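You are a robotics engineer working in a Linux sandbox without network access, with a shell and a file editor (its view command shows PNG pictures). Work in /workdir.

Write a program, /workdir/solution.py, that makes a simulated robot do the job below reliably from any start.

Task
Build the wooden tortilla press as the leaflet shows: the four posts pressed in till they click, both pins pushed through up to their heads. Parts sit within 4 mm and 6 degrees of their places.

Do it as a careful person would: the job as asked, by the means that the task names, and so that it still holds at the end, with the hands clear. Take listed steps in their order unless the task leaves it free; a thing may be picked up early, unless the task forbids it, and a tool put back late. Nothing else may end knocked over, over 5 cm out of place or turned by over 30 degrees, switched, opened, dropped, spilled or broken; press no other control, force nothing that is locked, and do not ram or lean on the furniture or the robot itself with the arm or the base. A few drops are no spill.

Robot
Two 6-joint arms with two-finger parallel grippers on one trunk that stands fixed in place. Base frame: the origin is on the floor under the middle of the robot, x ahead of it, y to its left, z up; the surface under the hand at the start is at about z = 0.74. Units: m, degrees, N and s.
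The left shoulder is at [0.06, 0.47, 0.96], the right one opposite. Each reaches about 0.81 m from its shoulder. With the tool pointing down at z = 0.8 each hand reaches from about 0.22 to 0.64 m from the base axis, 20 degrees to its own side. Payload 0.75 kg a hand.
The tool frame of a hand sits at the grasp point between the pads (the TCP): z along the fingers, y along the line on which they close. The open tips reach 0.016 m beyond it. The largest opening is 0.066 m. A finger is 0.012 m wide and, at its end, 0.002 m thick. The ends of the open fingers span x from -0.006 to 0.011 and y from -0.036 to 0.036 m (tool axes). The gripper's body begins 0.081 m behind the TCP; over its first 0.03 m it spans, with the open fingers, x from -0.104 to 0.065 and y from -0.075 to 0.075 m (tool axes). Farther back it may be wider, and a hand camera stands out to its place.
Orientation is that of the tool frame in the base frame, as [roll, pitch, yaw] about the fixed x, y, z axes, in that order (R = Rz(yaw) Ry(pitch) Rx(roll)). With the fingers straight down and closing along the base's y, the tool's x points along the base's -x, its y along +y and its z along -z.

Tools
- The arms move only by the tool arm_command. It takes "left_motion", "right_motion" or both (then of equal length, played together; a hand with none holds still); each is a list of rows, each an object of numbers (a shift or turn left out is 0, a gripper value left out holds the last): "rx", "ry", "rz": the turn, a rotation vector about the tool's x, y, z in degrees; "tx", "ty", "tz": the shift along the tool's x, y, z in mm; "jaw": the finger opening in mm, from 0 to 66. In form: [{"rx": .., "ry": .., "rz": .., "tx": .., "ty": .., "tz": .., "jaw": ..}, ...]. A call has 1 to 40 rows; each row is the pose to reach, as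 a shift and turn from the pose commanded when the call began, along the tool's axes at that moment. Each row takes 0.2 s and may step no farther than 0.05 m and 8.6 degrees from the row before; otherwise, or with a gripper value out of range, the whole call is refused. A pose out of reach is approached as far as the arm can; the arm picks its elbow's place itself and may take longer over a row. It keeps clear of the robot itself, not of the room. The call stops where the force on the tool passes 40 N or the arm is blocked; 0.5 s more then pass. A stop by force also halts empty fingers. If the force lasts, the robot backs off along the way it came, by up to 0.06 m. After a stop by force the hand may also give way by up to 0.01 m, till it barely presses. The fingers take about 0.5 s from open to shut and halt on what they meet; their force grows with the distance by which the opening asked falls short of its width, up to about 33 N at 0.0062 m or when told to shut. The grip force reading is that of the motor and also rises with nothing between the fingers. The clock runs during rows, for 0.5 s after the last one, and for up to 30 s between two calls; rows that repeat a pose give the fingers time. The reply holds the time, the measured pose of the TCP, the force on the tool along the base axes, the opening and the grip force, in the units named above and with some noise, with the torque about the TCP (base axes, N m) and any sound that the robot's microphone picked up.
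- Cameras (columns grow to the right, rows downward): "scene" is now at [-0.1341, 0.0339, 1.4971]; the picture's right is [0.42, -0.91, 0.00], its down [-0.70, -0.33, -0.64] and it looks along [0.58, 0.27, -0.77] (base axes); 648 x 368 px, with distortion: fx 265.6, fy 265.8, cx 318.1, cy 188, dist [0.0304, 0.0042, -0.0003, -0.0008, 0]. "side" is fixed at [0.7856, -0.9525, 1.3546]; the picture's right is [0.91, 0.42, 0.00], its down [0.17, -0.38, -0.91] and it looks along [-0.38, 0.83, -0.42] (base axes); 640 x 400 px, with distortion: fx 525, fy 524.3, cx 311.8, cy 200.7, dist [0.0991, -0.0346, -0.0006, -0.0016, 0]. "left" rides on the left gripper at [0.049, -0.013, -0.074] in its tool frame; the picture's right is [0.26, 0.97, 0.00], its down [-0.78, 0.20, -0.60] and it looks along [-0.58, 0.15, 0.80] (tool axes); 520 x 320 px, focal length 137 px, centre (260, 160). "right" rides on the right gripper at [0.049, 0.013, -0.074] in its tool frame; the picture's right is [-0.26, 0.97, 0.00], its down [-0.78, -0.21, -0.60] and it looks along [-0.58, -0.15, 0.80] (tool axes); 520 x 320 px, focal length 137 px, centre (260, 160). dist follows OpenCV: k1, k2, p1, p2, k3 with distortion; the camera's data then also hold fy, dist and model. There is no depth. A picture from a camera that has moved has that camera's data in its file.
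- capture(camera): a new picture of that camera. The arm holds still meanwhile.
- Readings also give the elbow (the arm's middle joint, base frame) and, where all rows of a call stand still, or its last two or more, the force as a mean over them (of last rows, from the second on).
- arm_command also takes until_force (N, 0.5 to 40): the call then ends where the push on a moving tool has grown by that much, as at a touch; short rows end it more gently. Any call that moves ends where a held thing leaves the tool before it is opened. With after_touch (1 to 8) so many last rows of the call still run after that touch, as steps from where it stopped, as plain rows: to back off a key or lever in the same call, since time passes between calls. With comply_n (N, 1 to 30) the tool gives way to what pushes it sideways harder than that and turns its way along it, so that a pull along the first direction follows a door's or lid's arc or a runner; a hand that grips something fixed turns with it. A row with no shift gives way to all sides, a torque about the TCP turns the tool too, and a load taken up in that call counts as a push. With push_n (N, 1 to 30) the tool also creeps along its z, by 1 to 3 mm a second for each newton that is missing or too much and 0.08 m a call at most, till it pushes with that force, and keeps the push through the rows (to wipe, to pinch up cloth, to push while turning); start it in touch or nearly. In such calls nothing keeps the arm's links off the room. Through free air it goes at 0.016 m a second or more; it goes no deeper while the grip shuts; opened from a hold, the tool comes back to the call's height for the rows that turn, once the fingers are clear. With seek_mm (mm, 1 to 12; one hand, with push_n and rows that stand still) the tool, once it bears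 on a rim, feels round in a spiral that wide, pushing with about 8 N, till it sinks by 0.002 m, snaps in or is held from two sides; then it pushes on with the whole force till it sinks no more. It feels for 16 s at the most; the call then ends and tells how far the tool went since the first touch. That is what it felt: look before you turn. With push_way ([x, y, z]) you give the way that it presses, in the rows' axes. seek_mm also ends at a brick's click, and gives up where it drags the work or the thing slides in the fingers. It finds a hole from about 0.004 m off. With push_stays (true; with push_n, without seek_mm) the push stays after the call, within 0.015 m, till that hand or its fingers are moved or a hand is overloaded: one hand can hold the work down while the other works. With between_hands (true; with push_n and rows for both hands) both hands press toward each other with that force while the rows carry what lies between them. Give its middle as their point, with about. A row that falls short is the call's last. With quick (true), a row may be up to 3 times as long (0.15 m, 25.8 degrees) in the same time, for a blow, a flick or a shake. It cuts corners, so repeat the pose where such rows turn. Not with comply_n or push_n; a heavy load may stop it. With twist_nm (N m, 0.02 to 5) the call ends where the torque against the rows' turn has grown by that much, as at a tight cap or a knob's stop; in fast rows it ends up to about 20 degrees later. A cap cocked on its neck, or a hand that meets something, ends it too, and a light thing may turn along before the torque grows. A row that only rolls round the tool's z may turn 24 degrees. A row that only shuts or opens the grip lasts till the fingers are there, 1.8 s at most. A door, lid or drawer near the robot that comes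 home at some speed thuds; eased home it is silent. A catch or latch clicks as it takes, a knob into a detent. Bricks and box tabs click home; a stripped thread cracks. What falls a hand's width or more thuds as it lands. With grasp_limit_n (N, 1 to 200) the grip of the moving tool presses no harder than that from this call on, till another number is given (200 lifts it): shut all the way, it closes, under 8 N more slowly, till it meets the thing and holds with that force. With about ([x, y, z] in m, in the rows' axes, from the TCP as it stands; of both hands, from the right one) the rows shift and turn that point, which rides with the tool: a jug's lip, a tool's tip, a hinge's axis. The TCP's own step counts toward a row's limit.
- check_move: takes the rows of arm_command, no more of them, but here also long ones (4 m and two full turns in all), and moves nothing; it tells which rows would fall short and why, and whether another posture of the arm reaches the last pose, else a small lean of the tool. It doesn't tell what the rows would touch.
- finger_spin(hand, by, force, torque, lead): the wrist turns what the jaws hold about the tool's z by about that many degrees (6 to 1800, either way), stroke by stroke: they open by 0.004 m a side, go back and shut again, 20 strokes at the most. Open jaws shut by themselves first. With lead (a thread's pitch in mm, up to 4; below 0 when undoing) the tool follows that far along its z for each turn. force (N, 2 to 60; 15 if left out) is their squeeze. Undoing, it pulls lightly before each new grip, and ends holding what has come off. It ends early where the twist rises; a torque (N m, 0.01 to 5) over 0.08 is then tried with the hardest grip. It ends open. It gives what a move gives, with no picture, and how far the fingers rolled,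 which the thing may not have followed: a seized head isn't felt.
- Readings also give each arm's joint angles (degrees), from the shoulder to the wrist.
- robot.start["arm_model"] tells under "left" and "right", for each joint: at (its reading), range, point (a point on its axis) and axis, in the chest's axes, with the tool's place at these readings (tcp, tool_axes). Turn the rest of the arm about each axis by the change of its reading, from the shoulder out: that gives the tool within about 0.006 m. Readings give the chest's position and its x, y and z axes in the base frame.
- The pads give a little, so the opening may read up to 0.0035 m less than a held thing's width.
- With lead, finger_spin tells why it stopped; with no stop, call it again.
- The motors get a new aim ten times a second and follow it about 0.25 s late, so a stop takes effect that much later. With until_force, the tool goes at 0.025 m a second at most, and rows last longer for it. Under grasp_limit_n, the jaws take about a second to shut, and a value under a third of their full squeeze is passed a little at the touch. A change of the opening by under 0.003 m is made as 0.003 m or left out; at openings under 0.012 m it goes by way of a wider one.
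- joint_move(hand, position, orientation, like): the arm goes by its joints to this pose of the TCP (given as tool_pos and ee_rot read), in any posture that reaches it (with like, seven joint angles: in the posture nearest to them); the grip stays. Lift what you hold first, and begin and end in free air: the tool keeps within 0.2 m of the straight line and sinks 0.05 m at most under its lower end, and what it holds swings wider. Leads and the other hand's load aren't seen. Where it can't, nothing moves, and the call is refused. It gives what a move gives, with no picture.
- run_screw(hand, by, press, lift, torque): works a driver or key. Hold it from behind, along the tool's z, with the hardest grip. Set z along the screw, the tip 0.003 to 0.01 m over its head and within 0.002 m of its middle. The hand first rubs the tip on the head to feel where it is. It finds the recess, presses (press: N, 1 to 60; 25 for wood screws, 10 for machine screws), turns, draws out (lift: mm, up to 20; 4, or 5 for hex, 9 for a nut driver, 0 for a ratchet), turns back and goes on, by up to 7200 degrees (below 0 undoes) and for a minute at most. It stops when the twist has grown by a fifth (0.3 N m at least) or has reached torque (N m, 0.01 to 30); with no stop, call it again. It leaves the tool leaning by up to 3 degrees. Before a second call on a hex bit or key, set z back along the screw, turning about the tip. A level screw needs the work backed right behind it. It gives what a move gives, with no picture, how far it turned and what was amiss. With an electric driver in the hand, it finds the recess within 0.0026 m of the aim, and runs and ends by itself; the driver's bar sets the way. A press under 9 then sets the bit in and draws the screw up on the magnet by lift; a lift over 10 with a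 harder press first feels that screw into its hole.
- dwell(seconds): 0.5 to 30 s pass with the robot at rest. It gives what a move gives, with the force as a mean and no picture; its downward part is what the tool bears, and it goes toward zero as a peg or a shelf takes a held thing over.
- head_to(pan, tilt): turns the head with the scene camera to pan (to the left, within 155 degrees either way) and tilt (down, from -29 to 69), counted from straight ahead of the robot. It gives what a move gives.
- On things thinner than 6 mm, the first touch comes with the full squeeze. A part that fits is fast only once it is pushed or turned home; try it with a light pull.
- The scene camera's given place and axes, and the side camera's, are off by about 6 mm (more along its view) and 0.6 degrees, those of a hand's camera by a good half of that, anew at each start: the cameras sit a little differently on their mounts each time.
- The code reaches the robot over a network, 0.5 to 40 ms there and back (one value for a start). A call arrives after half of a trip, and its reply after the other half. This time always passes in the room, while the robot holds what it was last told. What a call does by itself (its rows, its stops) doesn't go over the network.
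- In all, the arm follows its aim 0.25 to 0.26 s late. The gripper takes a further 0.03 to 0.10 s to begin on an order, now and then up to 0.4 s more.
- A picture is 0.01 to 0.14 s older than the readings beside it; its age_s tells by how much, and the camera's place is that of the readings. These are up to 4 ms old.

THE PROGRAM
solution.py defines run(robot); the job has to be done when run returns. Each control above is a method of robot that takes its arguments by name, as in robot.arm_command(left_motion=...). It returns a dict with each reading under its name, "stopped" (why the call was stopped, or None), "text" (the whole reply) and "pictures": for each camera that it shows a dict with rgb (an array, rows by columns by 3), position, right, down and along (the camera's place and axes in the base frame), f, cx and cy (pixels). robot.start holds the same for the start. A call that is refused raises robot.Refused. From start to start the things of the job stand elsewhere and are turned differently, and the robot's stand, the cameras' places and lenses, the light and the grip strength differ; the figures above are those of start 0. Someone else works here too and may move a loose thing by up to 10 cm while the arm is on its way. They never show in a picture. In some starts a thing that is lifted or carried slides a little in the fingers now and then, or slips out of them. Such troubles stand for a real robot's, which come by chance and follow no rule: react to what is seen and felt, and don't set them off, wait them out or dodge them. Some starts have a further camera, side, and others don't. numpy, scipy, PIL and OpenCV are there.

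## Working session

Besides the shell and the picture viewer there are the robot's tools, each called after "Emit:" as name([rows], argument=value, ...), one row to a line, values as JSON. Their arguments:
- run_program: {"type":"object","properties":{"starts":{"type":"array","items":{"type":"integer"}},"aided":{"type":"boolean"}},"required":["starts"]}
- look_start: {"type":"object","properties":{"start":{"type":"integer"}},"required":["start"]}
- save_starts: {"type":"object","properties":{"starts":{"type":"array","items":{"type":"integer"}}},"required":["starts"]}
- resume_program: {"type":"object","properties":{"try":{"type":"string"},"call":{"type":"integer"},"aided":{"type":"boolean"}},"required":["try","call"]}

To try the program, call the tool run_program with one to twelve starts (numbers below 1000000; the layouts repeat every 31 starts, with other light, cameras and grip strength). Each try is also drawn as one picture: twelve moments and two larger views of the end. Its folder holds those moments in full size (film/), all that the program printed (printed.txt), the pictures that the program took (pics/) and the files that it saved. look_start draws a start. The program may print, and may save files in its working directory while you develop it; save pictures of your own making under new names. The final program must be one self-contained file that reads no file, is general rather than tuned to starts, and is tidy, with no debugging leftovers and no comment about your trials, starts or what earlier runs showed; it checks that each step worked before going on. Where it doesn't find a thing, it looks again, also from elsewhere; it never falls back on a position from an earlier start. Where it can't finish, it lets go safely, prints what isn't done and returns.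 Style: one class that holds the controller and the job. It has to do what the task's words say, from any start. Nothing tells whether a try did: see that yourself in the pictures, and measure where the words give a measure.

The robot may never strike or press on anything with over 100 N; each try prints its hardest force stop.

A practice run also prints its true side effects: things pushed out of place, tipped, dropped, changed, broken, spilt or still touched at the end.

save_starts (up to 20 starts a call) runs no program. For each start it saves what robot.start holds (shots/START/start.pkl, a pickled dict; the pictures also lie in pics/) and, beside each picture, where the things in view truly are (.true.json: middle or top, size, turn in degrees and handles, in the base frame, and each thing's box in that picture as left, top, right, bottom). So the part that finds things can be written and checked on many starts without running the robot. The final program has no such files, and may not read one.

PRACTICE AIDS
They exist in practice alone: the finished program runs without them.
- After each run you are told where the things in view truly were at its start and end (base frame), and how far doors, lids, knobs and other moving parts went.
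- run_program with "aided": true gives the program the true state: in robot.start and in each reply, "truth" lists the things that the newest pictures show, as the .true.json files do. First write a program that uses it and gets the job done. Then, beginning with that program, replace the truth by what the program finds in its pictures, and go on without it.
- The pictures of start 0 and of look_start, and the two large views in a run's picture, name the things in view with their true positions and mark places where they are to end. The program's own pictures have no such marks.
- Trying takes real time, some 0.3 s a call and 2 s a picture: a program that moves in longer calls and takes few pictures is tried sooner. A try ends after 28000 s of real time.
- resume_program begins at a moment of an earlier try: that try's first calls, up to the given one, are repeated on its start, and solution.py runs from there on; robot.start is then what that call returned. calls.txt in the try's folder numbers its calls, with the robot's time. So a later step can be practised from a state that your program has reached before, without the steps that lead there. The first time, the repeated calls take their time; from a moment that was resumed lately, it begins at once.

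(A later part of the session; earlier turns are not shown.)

```bash
cd /workdir && cat src/e_find.py src/f_move.py
```

```text
    # ------------------------------------------------------------ finding

    def level(self, thing):
        """A function that gives the height of what the thing would lie on at some places."""
        holders = [each for each in self.known() if each is not thing and each.kind in thing.shape.holders]

        def height(places):
            result = np.full(len(places), TABLE)
            for holder in holders:
                own, half = placed(self.pose(holder), holder.shape.blocks)[0]
                above = (np.abs((places[:, :2] - own[:2, 3]) @ own[:2, :2]) < half[:2]).all(1)
                result[above] = np.maximum(result[above], own[2, 3] + half[2] + 0.01 * (holder.kind == "rest"))
            return result

        return height

    def laid(self, thing, pose):
        """The pose nearest to this one in which the thing lies on what is under it."""
        shape = thing.shape
        lies, middle = shape.lies, apply(pose, shape.model.middle[None])
        if thing.kind == "pin":
            rest = self.first("rest")
            lies = lies[:1] if distances(middle, placed(self.pose(rest), rest.shape.blocks))[0] < 0.02 else lies[1:]
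        lies = (lies[:, None] @ shape.symmetries).reshape(-1, 4, 4)
        lie = lies[(lies[:, 2, :3] @ pose[2, :3]).argmax()]
        turned = pose @ inverse(lie)
        yaw = np.degrees(np.arctan2(turned[1, 0] - turned[0, 1], turned[0, 0] + turned[1, 1]))
        return shift(np.r_[middle[0, :2], self.level(thing)(middle)]) @ turn(Z, yaw) @ lie

    def judge(self, view, maps, thing, pose, leaning=False):
        """Fits the thing to the picture from this pose on, and rates the outcome by its colours and its edges."""
        shape = thing.shape
        self.put(thing, None, pose, np.zeros((6, 6)))
        doubt = self.freedom(thing, 3, 5, (3, 9) if leaning else shape.wobble)
        doubt[:3, :3] += np.diag((0.05 * np.ptp(shape.model.corners, axis=0) * (np.abs(pose[2, :3]) < 0.1)) ** 2)
        result = fit(view.picture, view.camera, self.scene(thing), 0,
                     doubt + self.doubt(thing, view.picture["camera"]) / 4 + spread(1.2, 0.3), 6)
        if not result:
            return Record(score=0)
        pose = pose @ from_twist(result.twist)
        sunk = max(TABLE - apply(pose, shape.model.corners)[:, 2].min(), 0) * leaning
        ray = apply(pose, shape.model.middle[None])[0] - view.camera[:3, 3]
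        pose = shift(ray * sunk / min(ray[2], -0.01)) @ pose
        gap = distances(apply(pose, shape.skin), self.furniture(*self.family(thing))).min()
        unlikely = gap < -0.012 or (leaning and (gap > 5 * MM or sunk > 9 * MM))
        colour = 0 if unlikely else max(exact_score(view, shape.model, maps, pose), 0)
        return Record(pose=pose if leaning else self.laid(thing, pose), doubt=doubt, fit=result, share=result.share,
                      score=colour * (result.share + 0.05) ** 1.5)

    def detect(self, picture, thing, near=None):
        """Seeks the thing anew in a picture, near a point or anywhere. Gives how well it was met, 0 if not at all."""
        shape, before, close = thing.shape, self.pose(thing), among(picture["camera"].parent, self.arms.values())
        view = read_view(picture, self.pose(picture["camera"]), self.scene(None, *self.family(thing)), self.table,
                         [(shape.model, before)] * thing.found)
        maps = evidence(view, shape.model)

        def allowed(places, margin):
            inside = within(self.table, places, margin + 0.03)
            return inside if near is None else inside & (norm(places[:, :2] - near[:2], axis=1) < 0.14 + margin)

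        def best_of(poses, *more, leaning=False):
            options = [self.judge(view, maps, thing, pose, leaning) for pose in poses] + list(more)
            return max(options, key=lambda option: option.score, default=Record(score=0))

        best = best_of(suggest(view, shape, maps, self.level(thing), allowed, 8)
                       + [self.laid(thing, before)] * thing.found)
        if best.score:
            pivots = np.array([shape.model.middle, shape.model.solids[0].corners.mean(0)])
            middle, core = shift(apply(best.pose, pivots))
            best = best_of([pivot @ turn(Z, angle) @ inverse(pivot) @ best.pose for pivot, angle in
                            ((middle, 180), (core, 0), (core, 90), (core, 180), (core, 270))], best)
            if close and shape.mass and best.share < 0.75:
                poses = leanings(view, shape, maps, middle[:3, 3], self.furniture(thing))
                leaning = best_of([best.pose] + poses, leaning=True)
                best = leaning if leaning.score > best.score and leaning.share > best.share + 0.12 else best
        if best.score < (100 if close else 15) or best.share < (GOOD_SHARE if close else 0.35):
            self.put(thing, None, before, self.freedom(thing))
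            return 0
        self.put(thing, None, best.pose, best.doubt)
        thing.found, thing.missed = True, 0
        if close or best.share > SURE_SHARE:
            self.loosen(thing, self.freedom(thing, 40, 20, (0, 0)))
            self.take_in(picture, thing, best.fit)
        return best.share

    def vagueness(self, arm, tool, thing):
        """How vague a picture from this pose of the tool would leave the place of the thing's lead."""
        camera = self.cameras[arm.side]
        edges = outline(self.lenses[arm.side], tool @ camera.pose, self.scene(thing, arm), 0)
        doubt = np.linalg.inv(edges.jacobian.T @ edges.jacobian + np.linalg.inv(self.freedom(thing)))
        lever = adjoint(shift(-thing.shape.lead))[:3]
        return np.sqrt(np.trace(lever @ doubt @ lever.T) + (0.4 * MM) ** 2)

    def inspect(self, arm, point, distance, thing=None, roll=None, gap=0.018):
        """Brings the hand's camera to where it sees the point well, and the thing if one is given, and takes a
        picture. Gives None where the arm can't get there."""
        tilt, lean, spin = combinations((0, 20, 35, 50, 65), range(0, 360, 30), range(0, 360, 20))
        tools = (shift(point) @ turn(Z, lean) @ turn(Y, tilt) @ turn(Z, spin - lean) @ turn(X, 180)
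                 @ shift(0, 0, -distance))
        cost, bends = self.reach(arm, tools[:, None])
        joints = np.nan_to_num(postures(arm.side, tools)[np.arange(len(tools)), bends])
        cost += ((tilt - 15) / 40) ** 2 + np.abs(joints - arm.joints).max(1) / 150
        if roll is not None:
            cost += ((joints[:, 5] - roll) / 40) ** 2
        if thing:
            cost += 6 * hidden(apply(inverse(tools) @ self.pose(thing), thing.shape.skin)).mean(1)
        for earlier in self.viewpoints:
            cost += 2 * (norm(tools[:, :3] - earlier[:3], axis=(1, 2)) < 0.7)
        index = cost.reshape(-1, 18).argmin(1) + 18 * np.arange(len(cost) // 18)
        options = []
        for i in index[np.argsort(cost[index])][:np.isfinite(cost[index]).sum()]:
            goal = joints[i] - arm.basis @ arm.errors
            if len(options) < (20 if thing else 1) and self.path_room(arm, [goal, goal], WIDEST)[0].min() > gap:
                options.append((cost[i] + (2 * np.log(self.vagueness(arm, tools[i], thing)) if thing else 0), i))
        if not options:
            return None
        i = min(options)[1]
        self.travel(arm, tools[i], bends[i], None if arm.held else WIDEST)
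        return self.photograph(arm.side)

    def spot(self, arm, part, *more):
        """Looks at the part in the other hand from where it shows best. Gives whether the view from there is good."""
        picture = self.inspect(arm, self.middle(part), 0.11, part, gap=0.035)
        if picture:
            self.study(picture, (part, *more))
        return bool(picture) and self.vagueness(arm, self.pose(arm), part) < 1.4 * MM

    def close_up(self, point, distance, thing=None):
        """A picture of the point by the hand that is nearer to it, or else by the other."""
        for arm in sorted(self.arms.values(), key=lambda arm: norm(point - SHOULDERS[arm.side]) + 0.2 * bool(arm.held)):
            if norm(point[:2] - self.pose(self.other(arm))[:2, 3]) < 0.35:
                self.stand_by(self.other(arm))
            for farther in (0, 0.08):
                picture = self.inspect(arm, point, distance + farther, thing)
                if picture:
                    return picture
        return None

    def overview(self):
        for arm in self.arms.values():
            self.park(arm)
        return self.photograph("scene")

    def confirm(self, thing):
        """Finds the thing anew in a close picture of where it seems to be."""
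        for _ in range(3):
            near = self.middle(thing)
            picture = self.close_up(near, 0.05 + thing.shape.model.radius, thing)
            if not picture:
                break
            self.study(picture)
            share = self.detect(picture, thing, near)
            if not share:
                break
            if share > SURE_SHARE - 0.05 * len(self.viewpoints) and norm(self.middle(thing) - near) < 0.04:
                thing.sure = True
                break
            self.viewpoints.append(self.pose(picture["camera"].parent))
        self.viewpoints.clear()
        return thing.sure

    def search_pictures(self, thing):
        """Pictures in which a missing part may show: of where it is likely, from the head, then of all the table."""
        likely = [self.middle(each) for each in self.known()
                  if each is thing or (thing.kind, each.kind) == ("pin", "rest")]
        yield from (self.close_up(np.r_[point[:2], TABLE], 0.16) for point in likely[::-1])
        yield self.overview()
        spots = np.array([(x, y, TABLE) for x in np.linspace(self.table[0, 0] + 0.08, 0.7, 4)
                          for y in np.linspace(*self.table[:, 1] + (0.12, -0.15), 6)])
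        start = likely[-1] if likely else np.zeros(3)
        yield from (self.close_up(spot, 0.17) for spot in spots[np.argsort(norm(spots - start, axis=1))])

    def locate(self, part):
        """Makes sure where a part is, looking ever farther afield."""
        part.sure = False
        if part.found and self.confirm(part):
            return
        for picture in filter(None, self.search_pictures(part)):
            self.study(picture)
            if self.detect(picture, part) and self.confirm(part):
                return
        part.found = False
        raise Setback(f"the {part.kind} is nowhere to be seen")

    def take_stock(self):
        """Finds from the head all that is missing or has moved. Only large things are seen well enough from there."""
        picture = self.overview()
        self.study(picture)
        self.table = find_table(picture, self.pose(picture["camera"]))
        for thing in self.things:
            if thing.parent is None and (not thing.sure or thing.missed > 1) and thing.kind != "pin":
                thing.sure = self.detect(picture, thing) > SURE_SHARE and thing.kind in LARGE

    def survey(self):
        """Makes sure of every loose part that is in doubt."""
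        for thing in self.things:
            if thing.kind not in FIXTURES and thing.parent is None and (not thing.sure or thing.missed > 1):
                self.locate(thing)

    def calibrate(self, arm):
        """Learns the arm's errors from how the large things look from several postures."""
        marks = [thing for thing in self.things if thing.sure and thing.kind in LARGE and thing.kind != "leaflet"]
        marks.sort(key=lambda thing: norm(self.middle(thing) - SHOULDERS[arm.side]))
        for thing, roll in zip(marks * 3, (0, 60, -60)):
            picture = self.inspect(arm, self.middle(thing), 0.18, roll=roll, gap=0.035)
            if picture:
                self.study(picture)
        self.park(arm)
        arm.calibrated = True

    # ------------------------------------------------------------ moving

    def joints_for(self, arm, tool, bend=None):
        """The joint readings at which the tool is truly at the pose, with the wrist bent as now unless told."""
        joints = postures(arm.side, shift(-arm.errors[STAND]) @ tool)
        joints = joints[int(arm.joints[4] + arm.errors[4] < 0) if bend is None else bend]
        if np.isnan(joints).any():
            raise Setback("a pose is out of reach")
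        joints = joints - self.error_basis(arm, joints) @ arm.errors
        if not in_range(joints):
            raise Setback("a pose is beyond a joint's range")
        return joints

    def command(self, arm, aims, jaw=None):
        """One call with a row for each of the commanded joint angles."""
        steps = inverse(chain(arm.side, arm.aim)[-1]) @ chain(arm.side, np.array(aims))[-1]
        rows = [dict(zip(("tx", "ty", "tz", "rx", "ry", "rz"), map(float, [*twist[:3] / MM, *np.degrees(twist[3:])])))
                for twist in map(to_twist, steps)]
        if jaw is not None:
            rows[0]["jaw"] = float(np.clip(jaw / MM, 0, 66))
        self.order(arm, aims[-1], self.robot.arm_command, **{arm.side + "_motion": rows})

    def order(self, arm, aim, control, **arguments):
        """Gives the robot an order that takes the arm's aim somewhere, and sees that it went well."""
        try:
            reply = self.note(control(**arguments))
        except self.robot.Refused as refusal:
            raise Setback(str(refusal)) from refusal
        arm.aim, part = aim, arm.held
        stopped = reply["stopped"] or "out of reach" in reply["text"] and "the arm fell short of its path"
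        if stopped:
            arm.aim, arm.way, arm.stopped = arm.joints + arm.lag, np.zeros(6), True
        if part and part.sure and arm.opening < arm.width - 5 * MM or part and arm.opening < 2.5 * MM:
            part.sure = False
            if arm.opening < 2.5 * MM:
                self.attach(part, None)
                arm.held = part.step = None
                part.pose[2, 3] -= max(self.middle(part)[2] - TABLE - 0.02, 0)
            raise Setback(f"the {part.kind} has slipped")
        if stopped:
            raise Setback(stopped)

    def play(self, arm, aims, pace=1.0, jaw=None):
        """Moves the aim along a path of joint angles, starting and ending gently."""
        aims = np.vstack([arm.aim, np.clip(aims, JOINT_RANGE[0] + 0.2, JOINT_RANGE[1] - 0.2)])
        aims = np.vstack([np.linspace(a, b, int(np.abs(b - a).max() / 2) + 2)[:-1] for a, b in zip(aims, aims[1:])]
                         + [aims[-1]])
        tools = chain(arm.side, aims)[-1]
        turns = Rotation.from_matrix((inverse(tools[:-1]) @ tools[1:])[:, :3, :3]).magnitude()
        effort = np.max([norm(np.diff(tools[:, :3, 3], axis=0), axis=1) / 0.04, np.degrees(turns) / 7.5,
                         np.abs(np.diff(aims, axis=0)).max(1) / 9], 0)
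        effort = np.r_[0, np.cumsum(effort + 1e-9)] / pace
        count = int(np.ceil(effort[-1])) + (effort[-1] > 0.5)
        marks = np.cumsum(np.r_[0.5, np.ones(max(count - 2, 0)), 0.5][:count])
        rows = np.array([np.interp(marks / marks[-1] * effort[-1], effort, each) for each in aims.T]).T
        for first in range(0, count, 22):
            self.command(arm, rows[first:first + 22], jaw)

    def bearing(self, arm, joints, push):
        """By how much the aim has to lead the soft joints to bear the load in the hand and to push with it."""
        frames = chain(arm.side, joints)
        if not arm.held:
            return joint_torques(frames, apply(frames[-1], TIP[None])[0], push) / STIFFNESS
        shape = arm.held.shape
        centre, lead = apply(frames[-1] @ arm.held.pose, np.array([shape.centre, shape.lead]))
        return (joint_torques(frames, centre, 9.81 * shape.mass * Z) + joint_torques(frames, lead, push)) / STIFFNESS

    def follow(self, arm, path, pace=1.0, jaw=None, push=None):
        """Moves along a path of joint readings, in free air or in touch and pushing with a force. The aim leads each
        joint by its sag and its friction; in free air both are learnt from how far the joint fell short."""
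        aims, before, force = [], arm.joints, np.zeros(3) if push is None else push
        for joints in path:
            moves = np.abs(joints - before) > 0.04
            way = np.where(moves, np.sign(joints - before), arm.way)
            if np.abs(joints - before).max() < 8 and (way != arm.way).any() and not force.any():
                aims.append(before + arm.lag + arm.play * way + self.bearing(arm, before, force))
            pushing = self.bearing(arm, joints, force) - self.bearing(arm, joints, 0 * force)
            arm.way = np.where(np.abs(pushing) > 0.4 * arm.play, np.sign(pushing), way)
            aims.append(joints + arm.lag + arm.play * arm.way + self.bearing(arm, joints, force))
            before = np.where(moves, joints, before)
        far = np.abs(path[-1] - arm.joints).max() > 15
        self.play(arm, aims, pace, jaw)
        if push is None:
            short = np.clip(telling(arm.side, arm.joints) @ (path[-1] - arm.joints), -1.5, 1.5)
            arm.lag = arm.lag + (0.6 if far else 0.35) * short
            arm.play = np.clip(arm.play + (0.04 if far else 0.12) * short * arm.way, 0.05, 1.0)

    def line(self, arm, tool):
        """The joint readings along the straight line from where the tool is to the pose."""
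        start = self.pose(arm)
        twist = to_twist(inverse(start) @ tool)
        count = int(max(norm(twist[:3]) / 0.015, np.degrees(norm(twist[3:])) / 4)) + 1
        path = np.array([self.joints_for(arm, start @ from_twist(twist * (i + 1) / count)) for i in range(count)])
        if np.abs(np.diff(np.vstack([arm.joints, path]), axis=0)).max() > 40:
            raise Setback("a joint would have to swing round")
        return path

    def glide(self, arm, tool, pace=0.5, **options):
        self.follow(arm, self.line(arm, tool), pace, **options)

    def settle(self, arm, tool, tolerance=1.0 * MM, point=TIP, tries=4, way=np.zeros(3)):
        """Brings the tool to the pose till its given point is within the tolerance, or thrice that along a way."""
        for _ in range(tries):
            miss = apply(self.pose(arm) - tool, point[None])[0]
            askew = norm(to_twist(inverse(tool) @ self.pose(arm))[3:])
            if norm(miss - way * (miss @ way) * 2 / 3) < tolerance and askew < tolerance / 0.07:
                return
            self.glide(arm, tool)
        if norm(apply(self.pose(arm) - tool, point[None])) > 0.012:
            raise Setback("the hand is held up")

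    def relax(self, arm):
        """Takes all push out of the arm where it stands."""
        arm.way = np.zeros(6)
        self.follow(arm, [arm.joints], 0.5, push=np.zeros(3))

    def set_jaw(self, arm, opening):
        self.command(arm, [arm.aim], opening)

    def swing(self, arm, joints):
        """Goes by the joints, which also makes the commanded pose known exactly."""
        tool, sense = chain(arm.side, joints)[-1], -1 if arm.side == "left" else 1
        arm.way, arm.stopped = np.zeros(6), False
        self.order(arm, joints, self.robot.joint_move, hand=arm.side, position=tool[:3, 3].tolist(),
                   orientation=Rotation.from_matrix(tool[:3, :3]).as_euler("xyz", degrees=True).tolist(),
                   like=np.insert(joints * [sense, 1, 1, sense, 1, sense], 2, 0).tolist())

    def obstacles(self, arm, *without):
        """The boxes that this arm has to keep clear of."""
        other = self.other(arm)
        frames = self.arm_frames(other)
        blocks = self.furniture(arm.held, *without) + placed(frames[-1], gripper_blocks(other.opening))
        return blocks + placed(frames[3], LIMB_BLOCKS) + placed(frames[1] @ turn(Y, ELBOW_SET), LIMB_BLOCKS)

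    def furniture(self, *without):
        """The boxes of all that stands about, and of the room beyond the table's left edge."""
        wall = (shift(0.5, self.table[1, 1] + 0.5, 1), np.array([1, 0.5, 1]))
        return [wall] + PLATFORM_BLOCKS + [block for thing in self.known() if not among(thing, without)
                                           for block in placed(self.pose(thing), thing.shape.blocks)]

    def path_room(self, arm, path, opening):
        """The clearance of the hand and its load at close steps along a path of joint readings."""
        steps = np.vstack([np.linspace(a, b, int(np.abs(b - a).max() / 1.5) + 2) for a, b in zip(path, path[1:])])
        frames = chain(arm.side, steps + arm.basis @ arm.errors)
        own = gripper_skin(opening)
        if arm.held:
            own = np.vstack([own, apply(arm.held.pose, arm.held.shape.skin)])
        points = np.hstack([apply(frames[-1], own), apply(frames[3], skin(LIMB_BLOCKS, 0.08))]) + arm.errors[STAND]
        room = np.minimum(distances(points, self.obstacles(arm), 0.04), points[..., 2] - TABLE).min(1)
        return room, apply(frames[-1], own)

    def raised(self, arm, joints, height):
        """The same posture with the hand higher, and nearer the shoulder if it has to be."""
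        tool = chain(arm.side, joints)[-1]
        inward = unit((SHOULDERS[arm.side] - tool[:3, 3]) * [1, 1, 0])
        for back in (0, 0.03, 0.08):
            result = postures(arm.side, shift(height * Z + back * inward) @ tool)[int(joints[4] < 0)]
            if np.abs(result - joints).max() < 50 and in_range(result):
                return result
        return joints - [0, height / 0.008, 0, 0, 0, 0]

    def travel(self, arm, tool, bend, jaw=None):
        self.travel_to(arm, self.joints_for(arm, tool, bend), jaw)

    def travel_to(self, arm, goal, jaw=None):
        """Goes to a posture on the lowest path that is clear."""
        opening = arm.opening if jaw is None else max(jaw, arm.opening)
        ends = self.path_room(arm, [arm.joints, goal], opening)[0][[0, -1]]
        best, best_room = None, -np.inf
        for height, tuck in ((0, 0), (0.03, 0), (0.06, 0), (0.1, 0), (0.15, 0), (0.06, 1), (0.12, 1), (0.22, 0)):
            path = [arm.joints, self.raised(arm, arm.joints, height), self.raised(arm, goal, height), goal]
            if tuck:
                path[2:2] = [np.r_[each[0], 0, 75, each[3:]] for each in path[1:3]]
            room, points = self.path_room(arm, path, opening)
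            run = np.r_[0, np.cumsum(norm(np.diff(points, axis=0), axis=2).max(1))]
            needed = np.minimum(0.022, np.minimum(ends[0] + 0.15 * run, ends[1] + 0.15 * (run[-1] - run)) - 0.003)
            if (room - needed).min() > best_room:
                best, best_room = path, (room - needed).min()
            if best_room >= 0:
                break
        if best_room < -0.012:
            raise Setback("no clear path")
        self.follow(arm, best[1:], 0.6 if arm.held and arm.held.shape.mass > 0.2 else 1.0, jaw)

    def park(self, arm):
        """Takes the hand aside, out of the other's way and out of the head's view."""
        if np.abs(arm.joints - PARKED).max() > 5:
            self.travel_to(arm, PARKED)
```

```bash
cd /workdir && cat src/g_plan.py src/h_hands.py
```

```text
    # ------------------------------------------------------------ planning

    def reach(self, arm, tools):
        """For runs of tool poses, the last axis but two: the strain of the worst pose and the wrist's bend."""
        joints = postures(arm.side, shift(-arm.errors[STAND]) @ tools) - arm.basis @ arm.errors
        cost = strain(joints).max(-2)
        cost[~(np.ptp(joints, axis=-3).max(-1) < 70)] = np.inf
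        return cost.min(-1), cost.argmin(-1)

    @staticmethod
    def room(tools, openings, blocks, table=True):
        """The least clearance of the gripper over runs of tool poses, each run with its own opening."""
        if not len(tools):
            return np.zeros(0)
        points = apply(tools, gripper_skin(openings)[:, None])
        gaps = distances(points, blocks, 0.02)
        if table:
            gaps = np.minimum(gaps, 4 * (points[..., 2] - TABLE))
        return (gaps - SKIN_MARGIN).min((1, 2))

    def rate(self, arm, tools, cost, widths, blocks, checked, margins, most=400):
        """Adds to the cost of runs of tool poses what reach and clearance cost, and picks the jaws' margins."""
        strains, bends = self.reach(arm, tools)
        cost = cost + strains
        index = np.argsort(cost)[:min(np.isfinite(cost).sum(), 4 * most)]
        heights = apply(tools[index], gripper_skin(widths[index])[:, None, ::5])[..., 2].min((1, 2))
        index = index[heights > TABLE][:most]
        total, openings = np.full(len(cost), np.inf), widths.copy()
        for margin in margins:
            wide = np.minimum(widths[index] + 2 * margin, WIDEST)
            gap = self.room(tools[index, checked], wide, blocks)
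            trial = cost[index] + np.where(gap > 1.2 * MM, 5 * np.clip(1 - gap / margins[0], 0, 1) ** 2, np.inf)
            better = trial < total[index]
            total[index[better]], openings[index[better]] = trial[better], wide[better]
            index = index[gap < margin - 1.5 * MM]
        return Record(cost=total, bend=bends, opening=openings)

    @staticmethod
    def reluctance(part):
        """What each grip costs for being like those that have been tried on the part."""
        apart = [norm((part.shape.grips - grip)[:, :3] * [1.5, 1.5, 1.5, 60], axis=(1, 2)) for grip in part.tried]
        return sum(1.5 * np.exp(-each ** 2) for each in apart)

    def best_hold(self, part, runs, costs, blocks, checked, most=400):
        """The best arm and grip, given a run of tool poses for each grip and its other costs for each arm."""
        shape, holds = part.shape, []
        for side, arm in self.arms.items():
            ways = self.rate(arm, runs, costs[side], shape.widths, blocks, checked, (8 * MM, 5 * MM, 3 * MM), most)
            i = ways.cost.argmin()
            holds.append(Record(cost=ways.cost[i], arm=arm, grip=shape.grips[i], width=shape.widths[i],
                                bend=ways.bend[i], opening=ways.opening[i]))
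        return min(holds, key=lambda hold: hold.cost)

    def plan_pick(self, part, onward, pose=None, most=400):
        """The best hold for taking the part from where it lies, given what each grip costs further on."""
        pose = self.pose(part) if pose is None else pose
        tools = pose @ part.shape.grips
        runs = np.stack([tools @ shift(0, 0, -0.05), tools @ shift(0, 0, -0.02), tools, shift(0, 0, 0.04) @ tools], 1)
        tilt = angle_between(tools[:, :3, 2], -Z)
        cost = np.where(tilt < 72, (tilt / 50) ** 2 + self.reluctance(part), np.inf)
        return self.best_hold(part, runs, {side: onward[side] + cost for side in self.arms},
                              self.furniture(part) + placed(pose, part.shape.blocks), slice(0, 3), most)

    def host(self, step):
        return self.first(step.host)

    def place_ways(self, arm, step, part, grips, widths):
        """What each grip costs for bringing the part to its place."""
        host = self.pose(self.host(step))
        goal, back = host @ step.entered, host[:3, :3] @ -step.way
        tools = goal @ grips
        runs = np.stack([shift(back * step.hover) @ tools, shift(back * step.hover / 2) @ tools, tools,
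                         tools @ shift(0, 0, -0.04)], 1)
        tilt = angle_between(tools[:, :3, 2], -Z)
        lead = apply(inverse(grips), part.shape.lead[None])[:, 0]
        cost = np.where(tilt < 65, (tilt / step.tilt) ** 2 + step.sight * hidden(lead) + 8 * norm(lead, axis=1), np.inf)
        blocks = self.furniture(part) + placed(goal, part.shape.blocks)
        ways = self.rate(arm, runs, cost, widths, blocks, slice(2, 4), (5 * MM,))
        index = np.flatnonzero(np.isfinite(ways.cost))
        ways.cost[index[self.room(runs[index, :3], widths[index], self.furniture(part)) < 2 * MM]] = np.inf
        return ways

    def present_ways(self, arm, step, part):
        """What it costs to place the part as it is held, in each of its like poses."""
        likes = part.shape.symmetries
        return self.place_ways(arm, step, part, likes @ inverse(part.pose), np.full(len(likes), arm.width))

    def place_costs(self, arm, step, part):
        """For each of the shape's grips, the least cost of placing the part in any of its like poses."""
        shape = part.shape
        cost = self.place_ways(arm, step, part, shape.grips, shape.widths).cost.reshape(len(shape.symmetries), -1)
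        return np.tile(cost.min(0), len(cost)) + shape.weakness

    def onward(self, step, part):
        """For each arm, what it costs to go on from each grip to the part's place, with two handovers at most."""
        shape, table = part.shape, handover_table(part.shape)
        cost = {side: self.place_costs(arm, step, part) for side, arm in self.arms.items()}
        for _ in range(2):
            handed = {side: np.tile((table + cost[self.other(arm).side]).min(1), len(shape.symmetries))
                      for side, arm in self.arms.items()}
            cost = {side: np.minimum(cost[side], handed[side] + shape.weakness + 0.5) for side in cost}
        return cost

    def meeting(self, part, giver, given, taken):
        """The best pose in the air for handing the part over between two grips."""
        taker = self.other(giver)
        wrists = [apply(grip, -HAND * Z[None])[0] - part.shape.centre for grip in (given, taken)]
        across = unit(wrists[0] - wrists[1]) * (1 if giver.side == "left" else -1)
        up = wrists[0] + wrists[1] + 1e-3 * given[:3, 0]
        level = inverse(frame(across, unit(up - across * (up @ across)), part.shape.centre))
        x, y, z, yaw, pitch, roll = combinations((0.36, 0.43), (-0.08, 0.0, 0.08), (0.85, 0.89, 0.95),
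                                                 (-45, -20, 0, 20, 45), range(-75, 51, 25), (-20, 0, 20))
        poses = shift(np.c_[x, y, z]) @ turn(Z, yaw) @ turn(Y, pitch) @ turn(X, roll) @ level
        backs = [standoff(part.shape, grip) + 0.03 for grip in (given, taken)]
        runs = [(poses @ grip)[:, None] @ shift(np.outer([0, -back], Z)) for grip, back in zip((given, taken), backs)]
        (cost, bends), (more, more_bends) = self.reach(giver, runs[0]), self.reach(taker, runs[1])
        cost = cost + more + 12 * (z - 0.85) + (yaw / 60) ** 2 + (roll / 40) ** 2
        index = np.argsort(cost)[:min(np.isfinite(cost).sum(), 150)]
        blocks = self.furniture(part)
        points = np.hstack([apply(run[index, k], gripper_skin(0.05)[::2]) for run in runs for k in (0, 1)]
                           + [apply(poses[index], part.shape.skin)])
        index = index[np.minimum(distances(points, blocks), points[..., 2] - TABLE - 0.02).min(1, initial=1) > 0.02]
        if len(index):
            i = index[0]
            return Record(pose=poses[i], cost=cost[i], bends=(bends[i], more_bends[i]), backs=backs)
        return None

    def plan_handover(self, arm, part, onward):
        """The best grip for the other hand and where the hands meet for it."""
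        shape, grip = part.shape, inverse(part.pose)
        handover_table(shape)
        cost = handovers(shape, grip, arm.width) + onward[self.other(arm).side]
        best = Record(cost=np.inf)
        for i in np.argsort(cost)[:12]:
            meeting = self.meeting(part, arm, grip, shape.grips[i]) if cost[i] < best.cost else None
            if meeting and cost[i] + meeting.cost / 2 < best.cost:
                best = Record(cost=cost[i] + meeting.cost / 2, grip=shape.grips[i], width=shape.widths[i],
                              meeting=meeting)
        return best

    # ------------------------------------------------------------ taking and handing over

    def grip_pose(self, part, hold, back=0.0):
        return self.pose(part) @ hold.grip @ shift(0, 0, -back)

    def watch(self, arm, part):
        """Looks with the hand's camera. The part has to show well, the less so the more often it has been tried."""
        self.look(arm.side, part)
        if part.seen < max(SURE_SHARE - 0.05 * (len(part.tried) + part.drags), GOOD_SHARE):
            self.doubt_about([part])

    def check(self, arm, *things):
        """Looks with the hand's camera at things that may be hidden; they must not be plainly absent."""
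        self.look(arm.side, *things)
        self.doubt_about([thing for thing in things if thing.absent])

    @staticmethod
    def doubt_about(things):
        for thing in things:
            thing.sure = thing.done
        if things:
            raise Setback(" and ".join(thing.kind for thing in things) + " not where expected")

    def close_on(self, arm, part, hold):
        """Shuts the fingers on the part, which then lies square and midway between them."""
        self.set_jaw(arm, 0)
        if not -5 * MM < arm.opening - hold.width < 2.5 * MM:
            part.sure = is_held(part)
            raise Setback(f"the grip on the {part.kind} is {arm.opening / MM:.0f} mm wide")
        miss = to_twist(inverse(hold.grip) @ self.relative(arm, part)[0]) * [1, 0, 1, 0, 1, 0]
        arm.held, arm.width, arm.mishaps = part, hold.width, 0
        self.put(part, arm, inverse(hold.grip @ from_twist(miss)), np.zeros((6, 6)))
        self.loosen(part, self.freedom(part, 1.5, 2.5))

    def let_go(self, arm, parent):
        """Leaves the held part where it is and draws the hand back."""
        part, arm.held = arm.held, None
        self.attach(part, parent)
        self.loosen(part, spread(1, 2))
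        self.relax(arm)
        self.set_jaw(arm, arm.width + 0.01)
        self.glide(arm, self.pose(arm) @ shift(0, 0, -0.04), 0.3)

    def take(self, part, hold):
        arm = hold.arm
        self.stand_by(self.other(arm))
        part.tried.append(hold.grip)
        self.travel(arm, self.grip_pose(part, hold, 0.05), hold.bend, hold.opening)
        self.watch(arm, part)
        self.settle(arm, self.grip_pose(part, hold, 0.025), 3 * MM)
        self.watch(arm, part)
        run = np.array([[self.grip_pose(part, hold, back) for back in (0, 0.02)]])
        gap = self.room(run, np.array([hold.opening]), self.furniture())[0]
        if gap < 0.3 * MM:
            raise Setback(f"no room to grip the {part.kind}")
        self.settle(arm, self.grip_pose(part, hold, 0.02), np.clip(gap / 3, 0.8 * MM, 1.5 * MM))
        self.glide(arm, self.grip_pose(part, hold, 0.003), 0.25)
        self.settle(arm, self.grip_pose(part, hold), 1.5 * MM, tries=2)
        self.close_on(arm, part, hold)

    def pick(self, part, hold):
        self.take(part, hold)
        self.glide(hold.arm, shift(0, 0, 0.04) @ self.pose(hold.arm), 0.3)
        self.check(hold.arm, part)
        if len(part.tried) > 1 and self.blind(hold.arm):
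            self.show(hold.arm)

    def hand_over(self, giver, part, hold):
        taker, meeting = self.other(giver), hold.meeting
        self.stand_by(taker)
        self.travel(giver, meeting.pose @ inverse(part.pose), meeting.bends[0])
        self.check(giver, part)
        self.travel(taker, self.grip_pose(part, hold, meeting.backs[1]), meeting.bends[1], hold.width + 0.016)
        self.check(taker, part)
        self.settle(taker, self.grip_pose(part, hold, standoff(part.shape, hold.grip)), 2 * MM)
        self.look(taker.side, part)
        self.glide(taker, self.grip_pose(part, hold, 0.003), 0.25)
        self.settle(taker, self.grip_pose(part, hold), 1.2 * MM, tries=3)
        self.close_on(taker, part, hold)
        giver.held = None
        self.set_jaw(giver, giver.width + 0.016)
        self.glide(giver, self.pose(giver) @ shift(0, 0, -meeting.backs[0]), 0.4)
        self.look(giver.side, part)
        self.look(taker.side, part)
        if self.blind(taker):
            self.loosen(part, self.freedom(part, 0.7, 2))
            self.spot(giver, part)

    def blind(self, arm):
        """Whether the hand's own camera can't tell how the part sits in the fingers."""
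        return arm.held.kind == "pin" or self.vagueness(arm, self.pose(arm), arm.held) > 1.7 * MM

    def show(self, arm):
        """Holds the part out to the other hand's camera, for it may have turned in the fingers."""
        self.stand_by(self.other(arm))
        self.travel_to(arm, SHOWING * [np.sign(SHOULDERS[arm.side][1]), 1, 1, 1, 1, 1])
        self.loosen(arm.held, self.freedom(arm.held, 2, 5))
        if self.spot(self.other(arm), arm.held) and not arm.held.seen:
            self.doubt_about([arm.held])

    def set_down(self, arm):
        """Lays the held part on a free spot of the table, flat if the grip lets it."""
        part, shape = arm.held, arm.held.shape
        turns = np.vstack([shape.lies[:2, None] @ shape.symmetries]).reshape(-1, 4, 4) @ inverse(part.pose)
        turns = np.vstack([turns[np.argsort(turns[:, 2, 2])[:1]], turn(X, 180)[None]])
        turns[:, :3, 3] -= apply(turns @ part.pose, shape.model.middle[None])[:, 0]
        own = np.vstack([apply(part.pose, shape.model.corners), gripper_skin(arm.width + 0.01)])
        turns[:, 2, 3] += TABLE + (1.5 if part.sure else 6) * MM - apply(turns, own)[..., 2].min(1)
        x, y, yaw, way = combinations(np.arange(0.3, 0.61, 0.04), np.arange(-0.3, 0.61, 0.04), range(0, 360, 45),
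                                      (0, 1))
        tools = shift(np.c_[x, y, 0 * x]) @ turn(Z, yaw) @ turns[way.astype(int)]
        gaps = distances(apply(tools @ part.pose, shape.skin[::3]), self.furniture(part), 0.05).min(1)
        cost = 2 * way + angle_between(tools[:, :3, 2], -Z) / 30 + 80 * (0.05 - gaps) + 4 * np.abs(y - 0.2)
        inside = within(self.table, np.c_[x, y], -0.02 - shape.model.radius)
        runs = np.stack([shift(0, 0, 0.05) @ tools, tools, tools @ shift(0, 0, -0.04)], 1)
        ways = self.rate(arm, runs, np.where((gaps > 0.006) & inside, cost, np.inf), np.full(len(runs), arm.width),
                         self.furniture(part), slice(0, 3), (5 * MM,))
        i = ways.cost.argmin()
        if not np.isfinite(ways.cost[i]):
            raise Setback(f"no room to lay the {part.kind} down")
        self.stand_by(self.other(arm))
        self.travel(arm, runs[i, 0], ways.bend[i])
        self.glide(arm, tools[i], 0.2)
        part.sure = False
        self.let_go(arm, None)

    def pick_up(self, step):
        """Picks the handiest part for the step, or first drags it to where it is handled better."""
        parts = [thing for thing in self.things if thing.kind == step.kind and thing.parent is None]
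        for part in parts:
            if self.sits(step, part):
                self.attach(part, self.host(step))
                part.step, part.sure = step, False
                raise Setback(f"the {step.name} is already in its host")
        onward = self.onward(step, parts[0])
        hold, part = min(((self.plan_pick(part, onward), part) for part in parts), key=lambda each: each[0].cost)
        route = None
        for each in parts if step.kind != "plate" else ():
            route = self.plan_drag(each, onward, route.cost if route else min(hold.cost, 30) - each.drags) or route
        if route:
            self.drag(route)
        elif np.isfinite(hold.cost):
            self.pick(part, hold)
        else:
            part.sure = False
            raise Setback(f"no way to handle the {part.kind}")

    def fetch(self, step):
        """Gets a part for the step into a hand that can place it. Gives that arm."""
        for _ in range(8):
            arm = next((arm for arm in self.arms.values() if arm.held), None)
            if not arm:
                self.survey()
                self.pick_up(step)
                continue
            part = arm.held
            if part.kind != step.kind:
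                self.set_down(arm)
                continue
            direct = self.present_ways(arm, step, part).cost.min()
            hold = self.plan_handover(arm, part, self.onward(step, part)) if direct > 5 else Record(cost=np.inf)
            if hold.cost + 1.5 < direct:
                self.hand_over(arm, part, hold)
            elif np.isfinite(direct):
                self.stand_by(self.other(arm))
                return arm
            else:
                self.set_down(arm)
        raise Setback(f"the {step.name} is hard to get hold of")

    def stand_by(self, arm):
        """Takes an idle hand to its own side."""
        if self.pose(arm)[1, 3] * np.sign(SHOULDERS[arm.side][1]) < 0.4:
            self.travel_to(arm, STANDING_BY)
```

```bash
cd /workdir && cat src/hh_drag.py src/j_job.py
```

```text
    # ------------------------------------------------------------ dragging

    def hooks(self, part):
        """Tool poses that set a corner of the shut fingertips into the hole of a post that lies flat. On any other
        part they can only press, which is a last resort."""
        pose = self.pose(part)
        yaw, roll, pitch = combinations(range(0, 360, 20), (-20, 0, 20), (-50, -38, -26, 26, 38, 50))
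        turns = turn(Z, yaw) @ turn(X, roll) @ turn(Y, pitch) @ turn(X, 180)
        cost = (roll / 25) ** 2 + ((np.abs(pitch) - 38) / 20) ** 2
        if part.shape.hole and abs(pose[2, 1]) > 0.9:
            spot = apply(pose, part.shape.hole * Z[None])[0] + (POST_HALF - 1.5) * MM * Z
        else:
            points = apply(pose, part.shape.model.corners)
            spot, cost = points[points[:, 2] > points[:, 2].max() - 2 * MM].mean(0), cost + 40
        corners = TIP - 5 * MM * np.outer(np.sign(turns[:, 2, 0]), X)
        return shift(spot) @ turns @ shift(-corners), cost

    def clutches(self, part):
        """Tool poses that take the part between the open fingers, however askew."""
        shape, pose = part.shape, self.pose(part)
        index = np.flatnonzero((angle_between((pose @ shape.grips)[:, :3, 2], -Z) < 60) & (shape.widths < 0.04))
        index = index[np.argsort(shape.weakness[index])][::len(index) // 300 + 1]
        yaw, roll = combinations((-30, -15, 0, 15, 30), (-24, -12, 0, 12, 24))
        skews = shift(TIP - 5 * MM * Z) @ turn(Z, yaw) @ turn(X, roll) @ shift(5 * MM * Z - TIP)
        cost = 1 + shape.weakness[index, None] + (yaw / 22) ** 2 + (roll / 15) ** 2
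        return ((pose @ shape.grips[index])[:, None] @ skews).reshape(-1, 4, 4), cost.ravel()

    def drag_holds(self, part):
        """For each arm, the best hooks and clutches that it can take where the part lies."""
        holds = []
        for (tools, cost), opening, blocks in ((self.hooks(part), 0.0, self.furniture(part)),
                                               (self.clutches(part), WIDEST, self.furniture())):
            for arm in self.arms.values() if len(tools) else ():
                runs = tools[:, None] @ shift(np.outer([0, -0.02, -0.04], Z))
                ways = self.rate(arm, runs, cost, np.full(len(tools), opening - 0.008), blocks, slice(0, 3), (4 * MM,))
                index = np.argsort(ways.cost)[:min(np.isfinite(ways.cost).sum(), 120)]
                if len(index):
                    holds.append(Record(arm=arm, tools=tools[index], cost=ways.cost[index], opening=opening))
        return holds

    def best_drag_hold(self, part, holds, stride):
        best, blocks = Record(cost=np.inf), self.furniture(part)
        for hold in holds:
            runs = shift(np.outer(np.linspace(0, 1, 5), stride)) @ hold.tools[:, None]
            runs = np.hstack([runs, runs[:, -1:] @ shift(0, 0, -0.04)])
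            ways = self.rate(hold.arm, runs, hold.cost, np.full(len(runs), hold.opening - 0.008), blocks, slice(1, 6),
                             (4 * MM,), 40)
            i = ways.cost.argmin()
            if ways.cost[i] < best.cost:
                best = Record(cost=ways.cost[i], arm=hold.arm, tool=hold.tools[i], opening=hold.opening,
                              bend=ways.bend[i])
        return best

    def drag_routes(self, part):
        """Where one or two straight drags take the part: the cost, the first drag and both together."""
        cell, size = 5 * MM, 64
        points, top = apply(self.pose(part), part.shape.skin), self.middle(part)
        light = [thing for thing in self.known() if thing.parent is None and 0 < thing.shape.mass < 0.034]
        grid = np.stack(np.meshgrid(*[np.arange(-size, size + 1) * cell] * 2, [0], indexing="ij"), -1)[:, :, 0]
        hard, soft = (distances(points + grid[:, :, None], self.furniture(part, *without), 0.012).min(2)
                      for without in (light, ()))
        far = np.min([norm((grid + top - shoulder)[..., :2], axis=2) for shoulder in SHOULDERS.values()], 0)
        shoves = soft < min(0, soft[size, size]) - MM
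        toll = 8 + 30 * (1 - hard / 0.012) + 120 * shoves + 600 * np.maximum(far - 0.68, 0)
        lowest = np.minimum(np.maximum(self.table[0] + 0.05, (0.25, -1)), top[:2] - cell)
        edge = ~within([lowest, self.table[1]], grid + top)
        toll[(hard < min(hard[size, size], 3 * MM) - MM) | (far > 0.735) | edge] = np.inf
        toll[[0, -1]] = toll[:, [0, -1]] = np.inf
        strides = turn(Z, np.arange(0, 360, 7.5))[:, None, :3, 0] * cell * np.arange(1, 41)[:, None]

        def onward(starts, rays):
            cells = np.clip(np.rint((starts[:, None, None] + rays) / cell).astype(int) + size, 0, 2 * size)
            return (np.cumsum(toll[cells[..., 0], cells[..., 1]], 2) * cell)[:, :, 3::4].reshape(len(starts), -1)

        firsts, cost = strides[:, 3::4].reshape(-1, 3), onward(np.zeros((1, 3)), strides)[0]
        firsts, cost = firsts[np.isfinite(cost)], cost[np.isfinite(cost)]
        if not len(cost):
            return []
        seconds = np.vstack([np.zeros(3), strides[::2, 3::4].reshape(-1, 3)])
        cost = cost[:, None] + np.c_[np.zeros(len(cost)), onward(firsts, strides[::2]) + 1]
        i, j = np.unravel_index(np.argsort(cost, axis=None)[:np.isfinite(cost).sum()], cost.shape)
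        ends = firsts[i] + seconds[j]
        kept = np.sort(np.unique(np.rint(ends / 0.025), axis=0, return_index=True)[1])
        return [Record(part=part, cost=cost[i[k], j[k]], first=firsts[i[k]], whole=ends[k]) for k in kept]

    def plan_drag(self, part, onward, limit):
        """The drag after which the part is handled best, if both together cost less than the limit."""
        least, best, tried = min(cost.min() for cost in onward.values()) + DRAG_COST + 1, None, {}
        holds = self.drag_holds(part) if least < limit else []
        for route in self.drag_routes(part)[:200] if holds else ():
            if route.cost + least > limit:
                break
            key = tuple(route.first)
            route.hold = tried[key] = tried.get(key) or self.best_drag_hold(part, holds, route.first)
            route.cost += route.hold.cost / 3
            if route.cost + least < limit:
                route.cost += DRAG_COST + self.plan_pick(part, onward, shift(route.whole) @ self.pose(part), 120).cost
                best, limit = (route, route.cost) if route.cost < limit else (best, limit)
        return best

    def drag(self, route):
        """Slides the part over the table, by its hole or between the fingers."""
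        part, hold = route.part, route.hold
        part.drags += 1
        arm, way, force = hold.arm, unit(route.first), 0 if hold.opening else 3.5
        hold.grip = inverse(self.pose(part)) @ hold.tool
        self.stand_by(self.other(arm))
        self.travel(arm, self.grip_pose(part, hold, 0.04), hold.bend, WIDEST)
        self.watch(arm, part)
        back = -1.5 * hold.tool[:3, 2] if hold.opening else Z
        self.glide(arm, shift(0.014 * back) @ self.grip_pose(part, hold), jaw=hold.opening)
        self.settle(arm, shift(0.008 * back) @ self.grip_pose(part, hold), 1.1 * MM, way=unit(back))
        self.glide(arm, self.grip_pose(part, hold), 0.2)
        start, part.sure = self.pose(arm), False
        try:
            self.glide(arm, start, 0.3, jaw=0, push=-force * Z)
            for friction in (0.3, 0.6):
                self.glide(arm, shift(route.first) @ start, 0.2, push=force * (friction * way - Z))
                if (self.pose(arm) - start)[:3, 3] @ way > norm(route.first) - 8 * MM:
                    break
        finally:
            part.pose = shift((self.pose(arm) - start)[:3, 3] * [1, 1, 0]) @ part.pose
            self.loosen(part, self.freedom(part, 5, 15))
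        self.relax(arm)
        self.set_jaw(arm, hold.opening)
        self.glide(arm, self.pose(arm) @ shift(0, 0, -0.04), 0.3)

    # ------------------------------------------------------------ the job

    def wake(self):
        for side, arm in self.arms.items():
            self.calibrate_mount(dict(self.robot.start["pictures"][side], camera=self.cameras[side]), arm)
            self.swing(arm, PARKED)
        self.note(self.robot.head_to(pan=14, tilt=50))
        self.take_stock()

    def withdraw(self, arm):
        """Takes a hand out of whatever it is in: an empty one backwards, a full one upwards."""
        self.relax(arm)
        if not arm.held:
            self.set_jaw(arm, arm.opening + 0.012)
        if self.path_room(arm, [arm.joints, arm.joints], arm.opening)[0][0] < 0.03:
            tool = self.pose(arm)
            try:
                self.glide(arm, shift(0, 0, 0.05) @ tool if arm.held else tool @ shift(0, 0, -0.05), 0.3)
            except Setback:
                self.follow(arm, [self.raised(arm, arm.joints, 0.05)], 0.3)
        if arm.stopped:
            self.swing(arm, arm.joints + arm.lag)

    def recover(self):
        """After a setback: frees both hands and lays down a part that sits badly in the fingers."""
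        job, self.job = self.job, None
        for arm in self.arms.values():
            if arm.held and arm.stopped:
                self.set_jaw(arm, 0)
        if job and job.arm.held:
            if job.part.step or self.clicked or self.remaining(job) < job.step.lodged:
                self.release(job)
            else:
                self.advance(job, job.step.short + job.step.hover)
        for arm in sorted(self.arms.values(), key=lambda arm: bool(arm.held)):
            self.withdraw(arm)
        for arm in self.arms.values():
            if arm.held:
                arm.mishaps += 1
                if arm.mishaps > 1 or not arm.held.sure:
                    self.set_down(arm)
                elif self.blind(arm):
                    self.show(arm)
        if any(not thing.sure or thing.missed > 2 for thing in self.things if thing.kind in FIXTURES):
            self.take_stock()
        if not self.base.sure:
            self.locate(self.base)

    def review(self, last):
        """The pins hold it all together: one that has come back out since it was pushed home is not done."""
        for pin in self.things:
            if pin.kind == "pin" and pin.step is not last and self.examine(pin.step, pin):
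                pin.done = -self.offset(pin.step, pin) @ pin.step.way < 2.5 * MM

    def left_to_do(self):
        return [step for step in STEPS if not any(thing.step is step and thing.done for thing in self.things)]

    def attempt(self, step, troubled):
        """One go at a step; after the last one comes a review. Gives the setback, if there is one."""
        try:
            if any(arm.aim is None for arm in self.arms.values()):
                self.wake()
            if troubled:
                self.recover()
            for arm in self.arms.values():
                if not arm.calibrated:
                    self.calibrate(arm)
            self.carry_out(step)
            if not self.left_to_do():
                self.review(step)
        except TROUBLES as setback:
            return setback
        return None

    def finish(self):
        """Leaves nothing in the hands and takes them clear."""
        for arm in self.arms.values():
            for _ in range(3):
                try:
                    self.withdraw(arm)
                    if arm.held:
                        self.set_down(arm)
                    self.park(arm)
                    break
                except TROUBLES:
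                    continue

    def build(self):
        goes, setback = dict.fromkeys((step.name for step in STEPS), 0), None
        while (steps := self.left_to_do()) and goes[steps[0].name] < PATIENCE:
            goes[steps[0].name] += 1
            setback = self.attempt(steps[0], setback)
        self.finish()
        if steps:
            reason = setback or f"the {steps[0].name} does not go home"
            print(f"Not done: {', '.join(step.name for step in steps)}. Last setback: {reason}.")
        else:
            print("The tortilla press is built.")


def run(robot):
    PressBuilder(robot).build()
```

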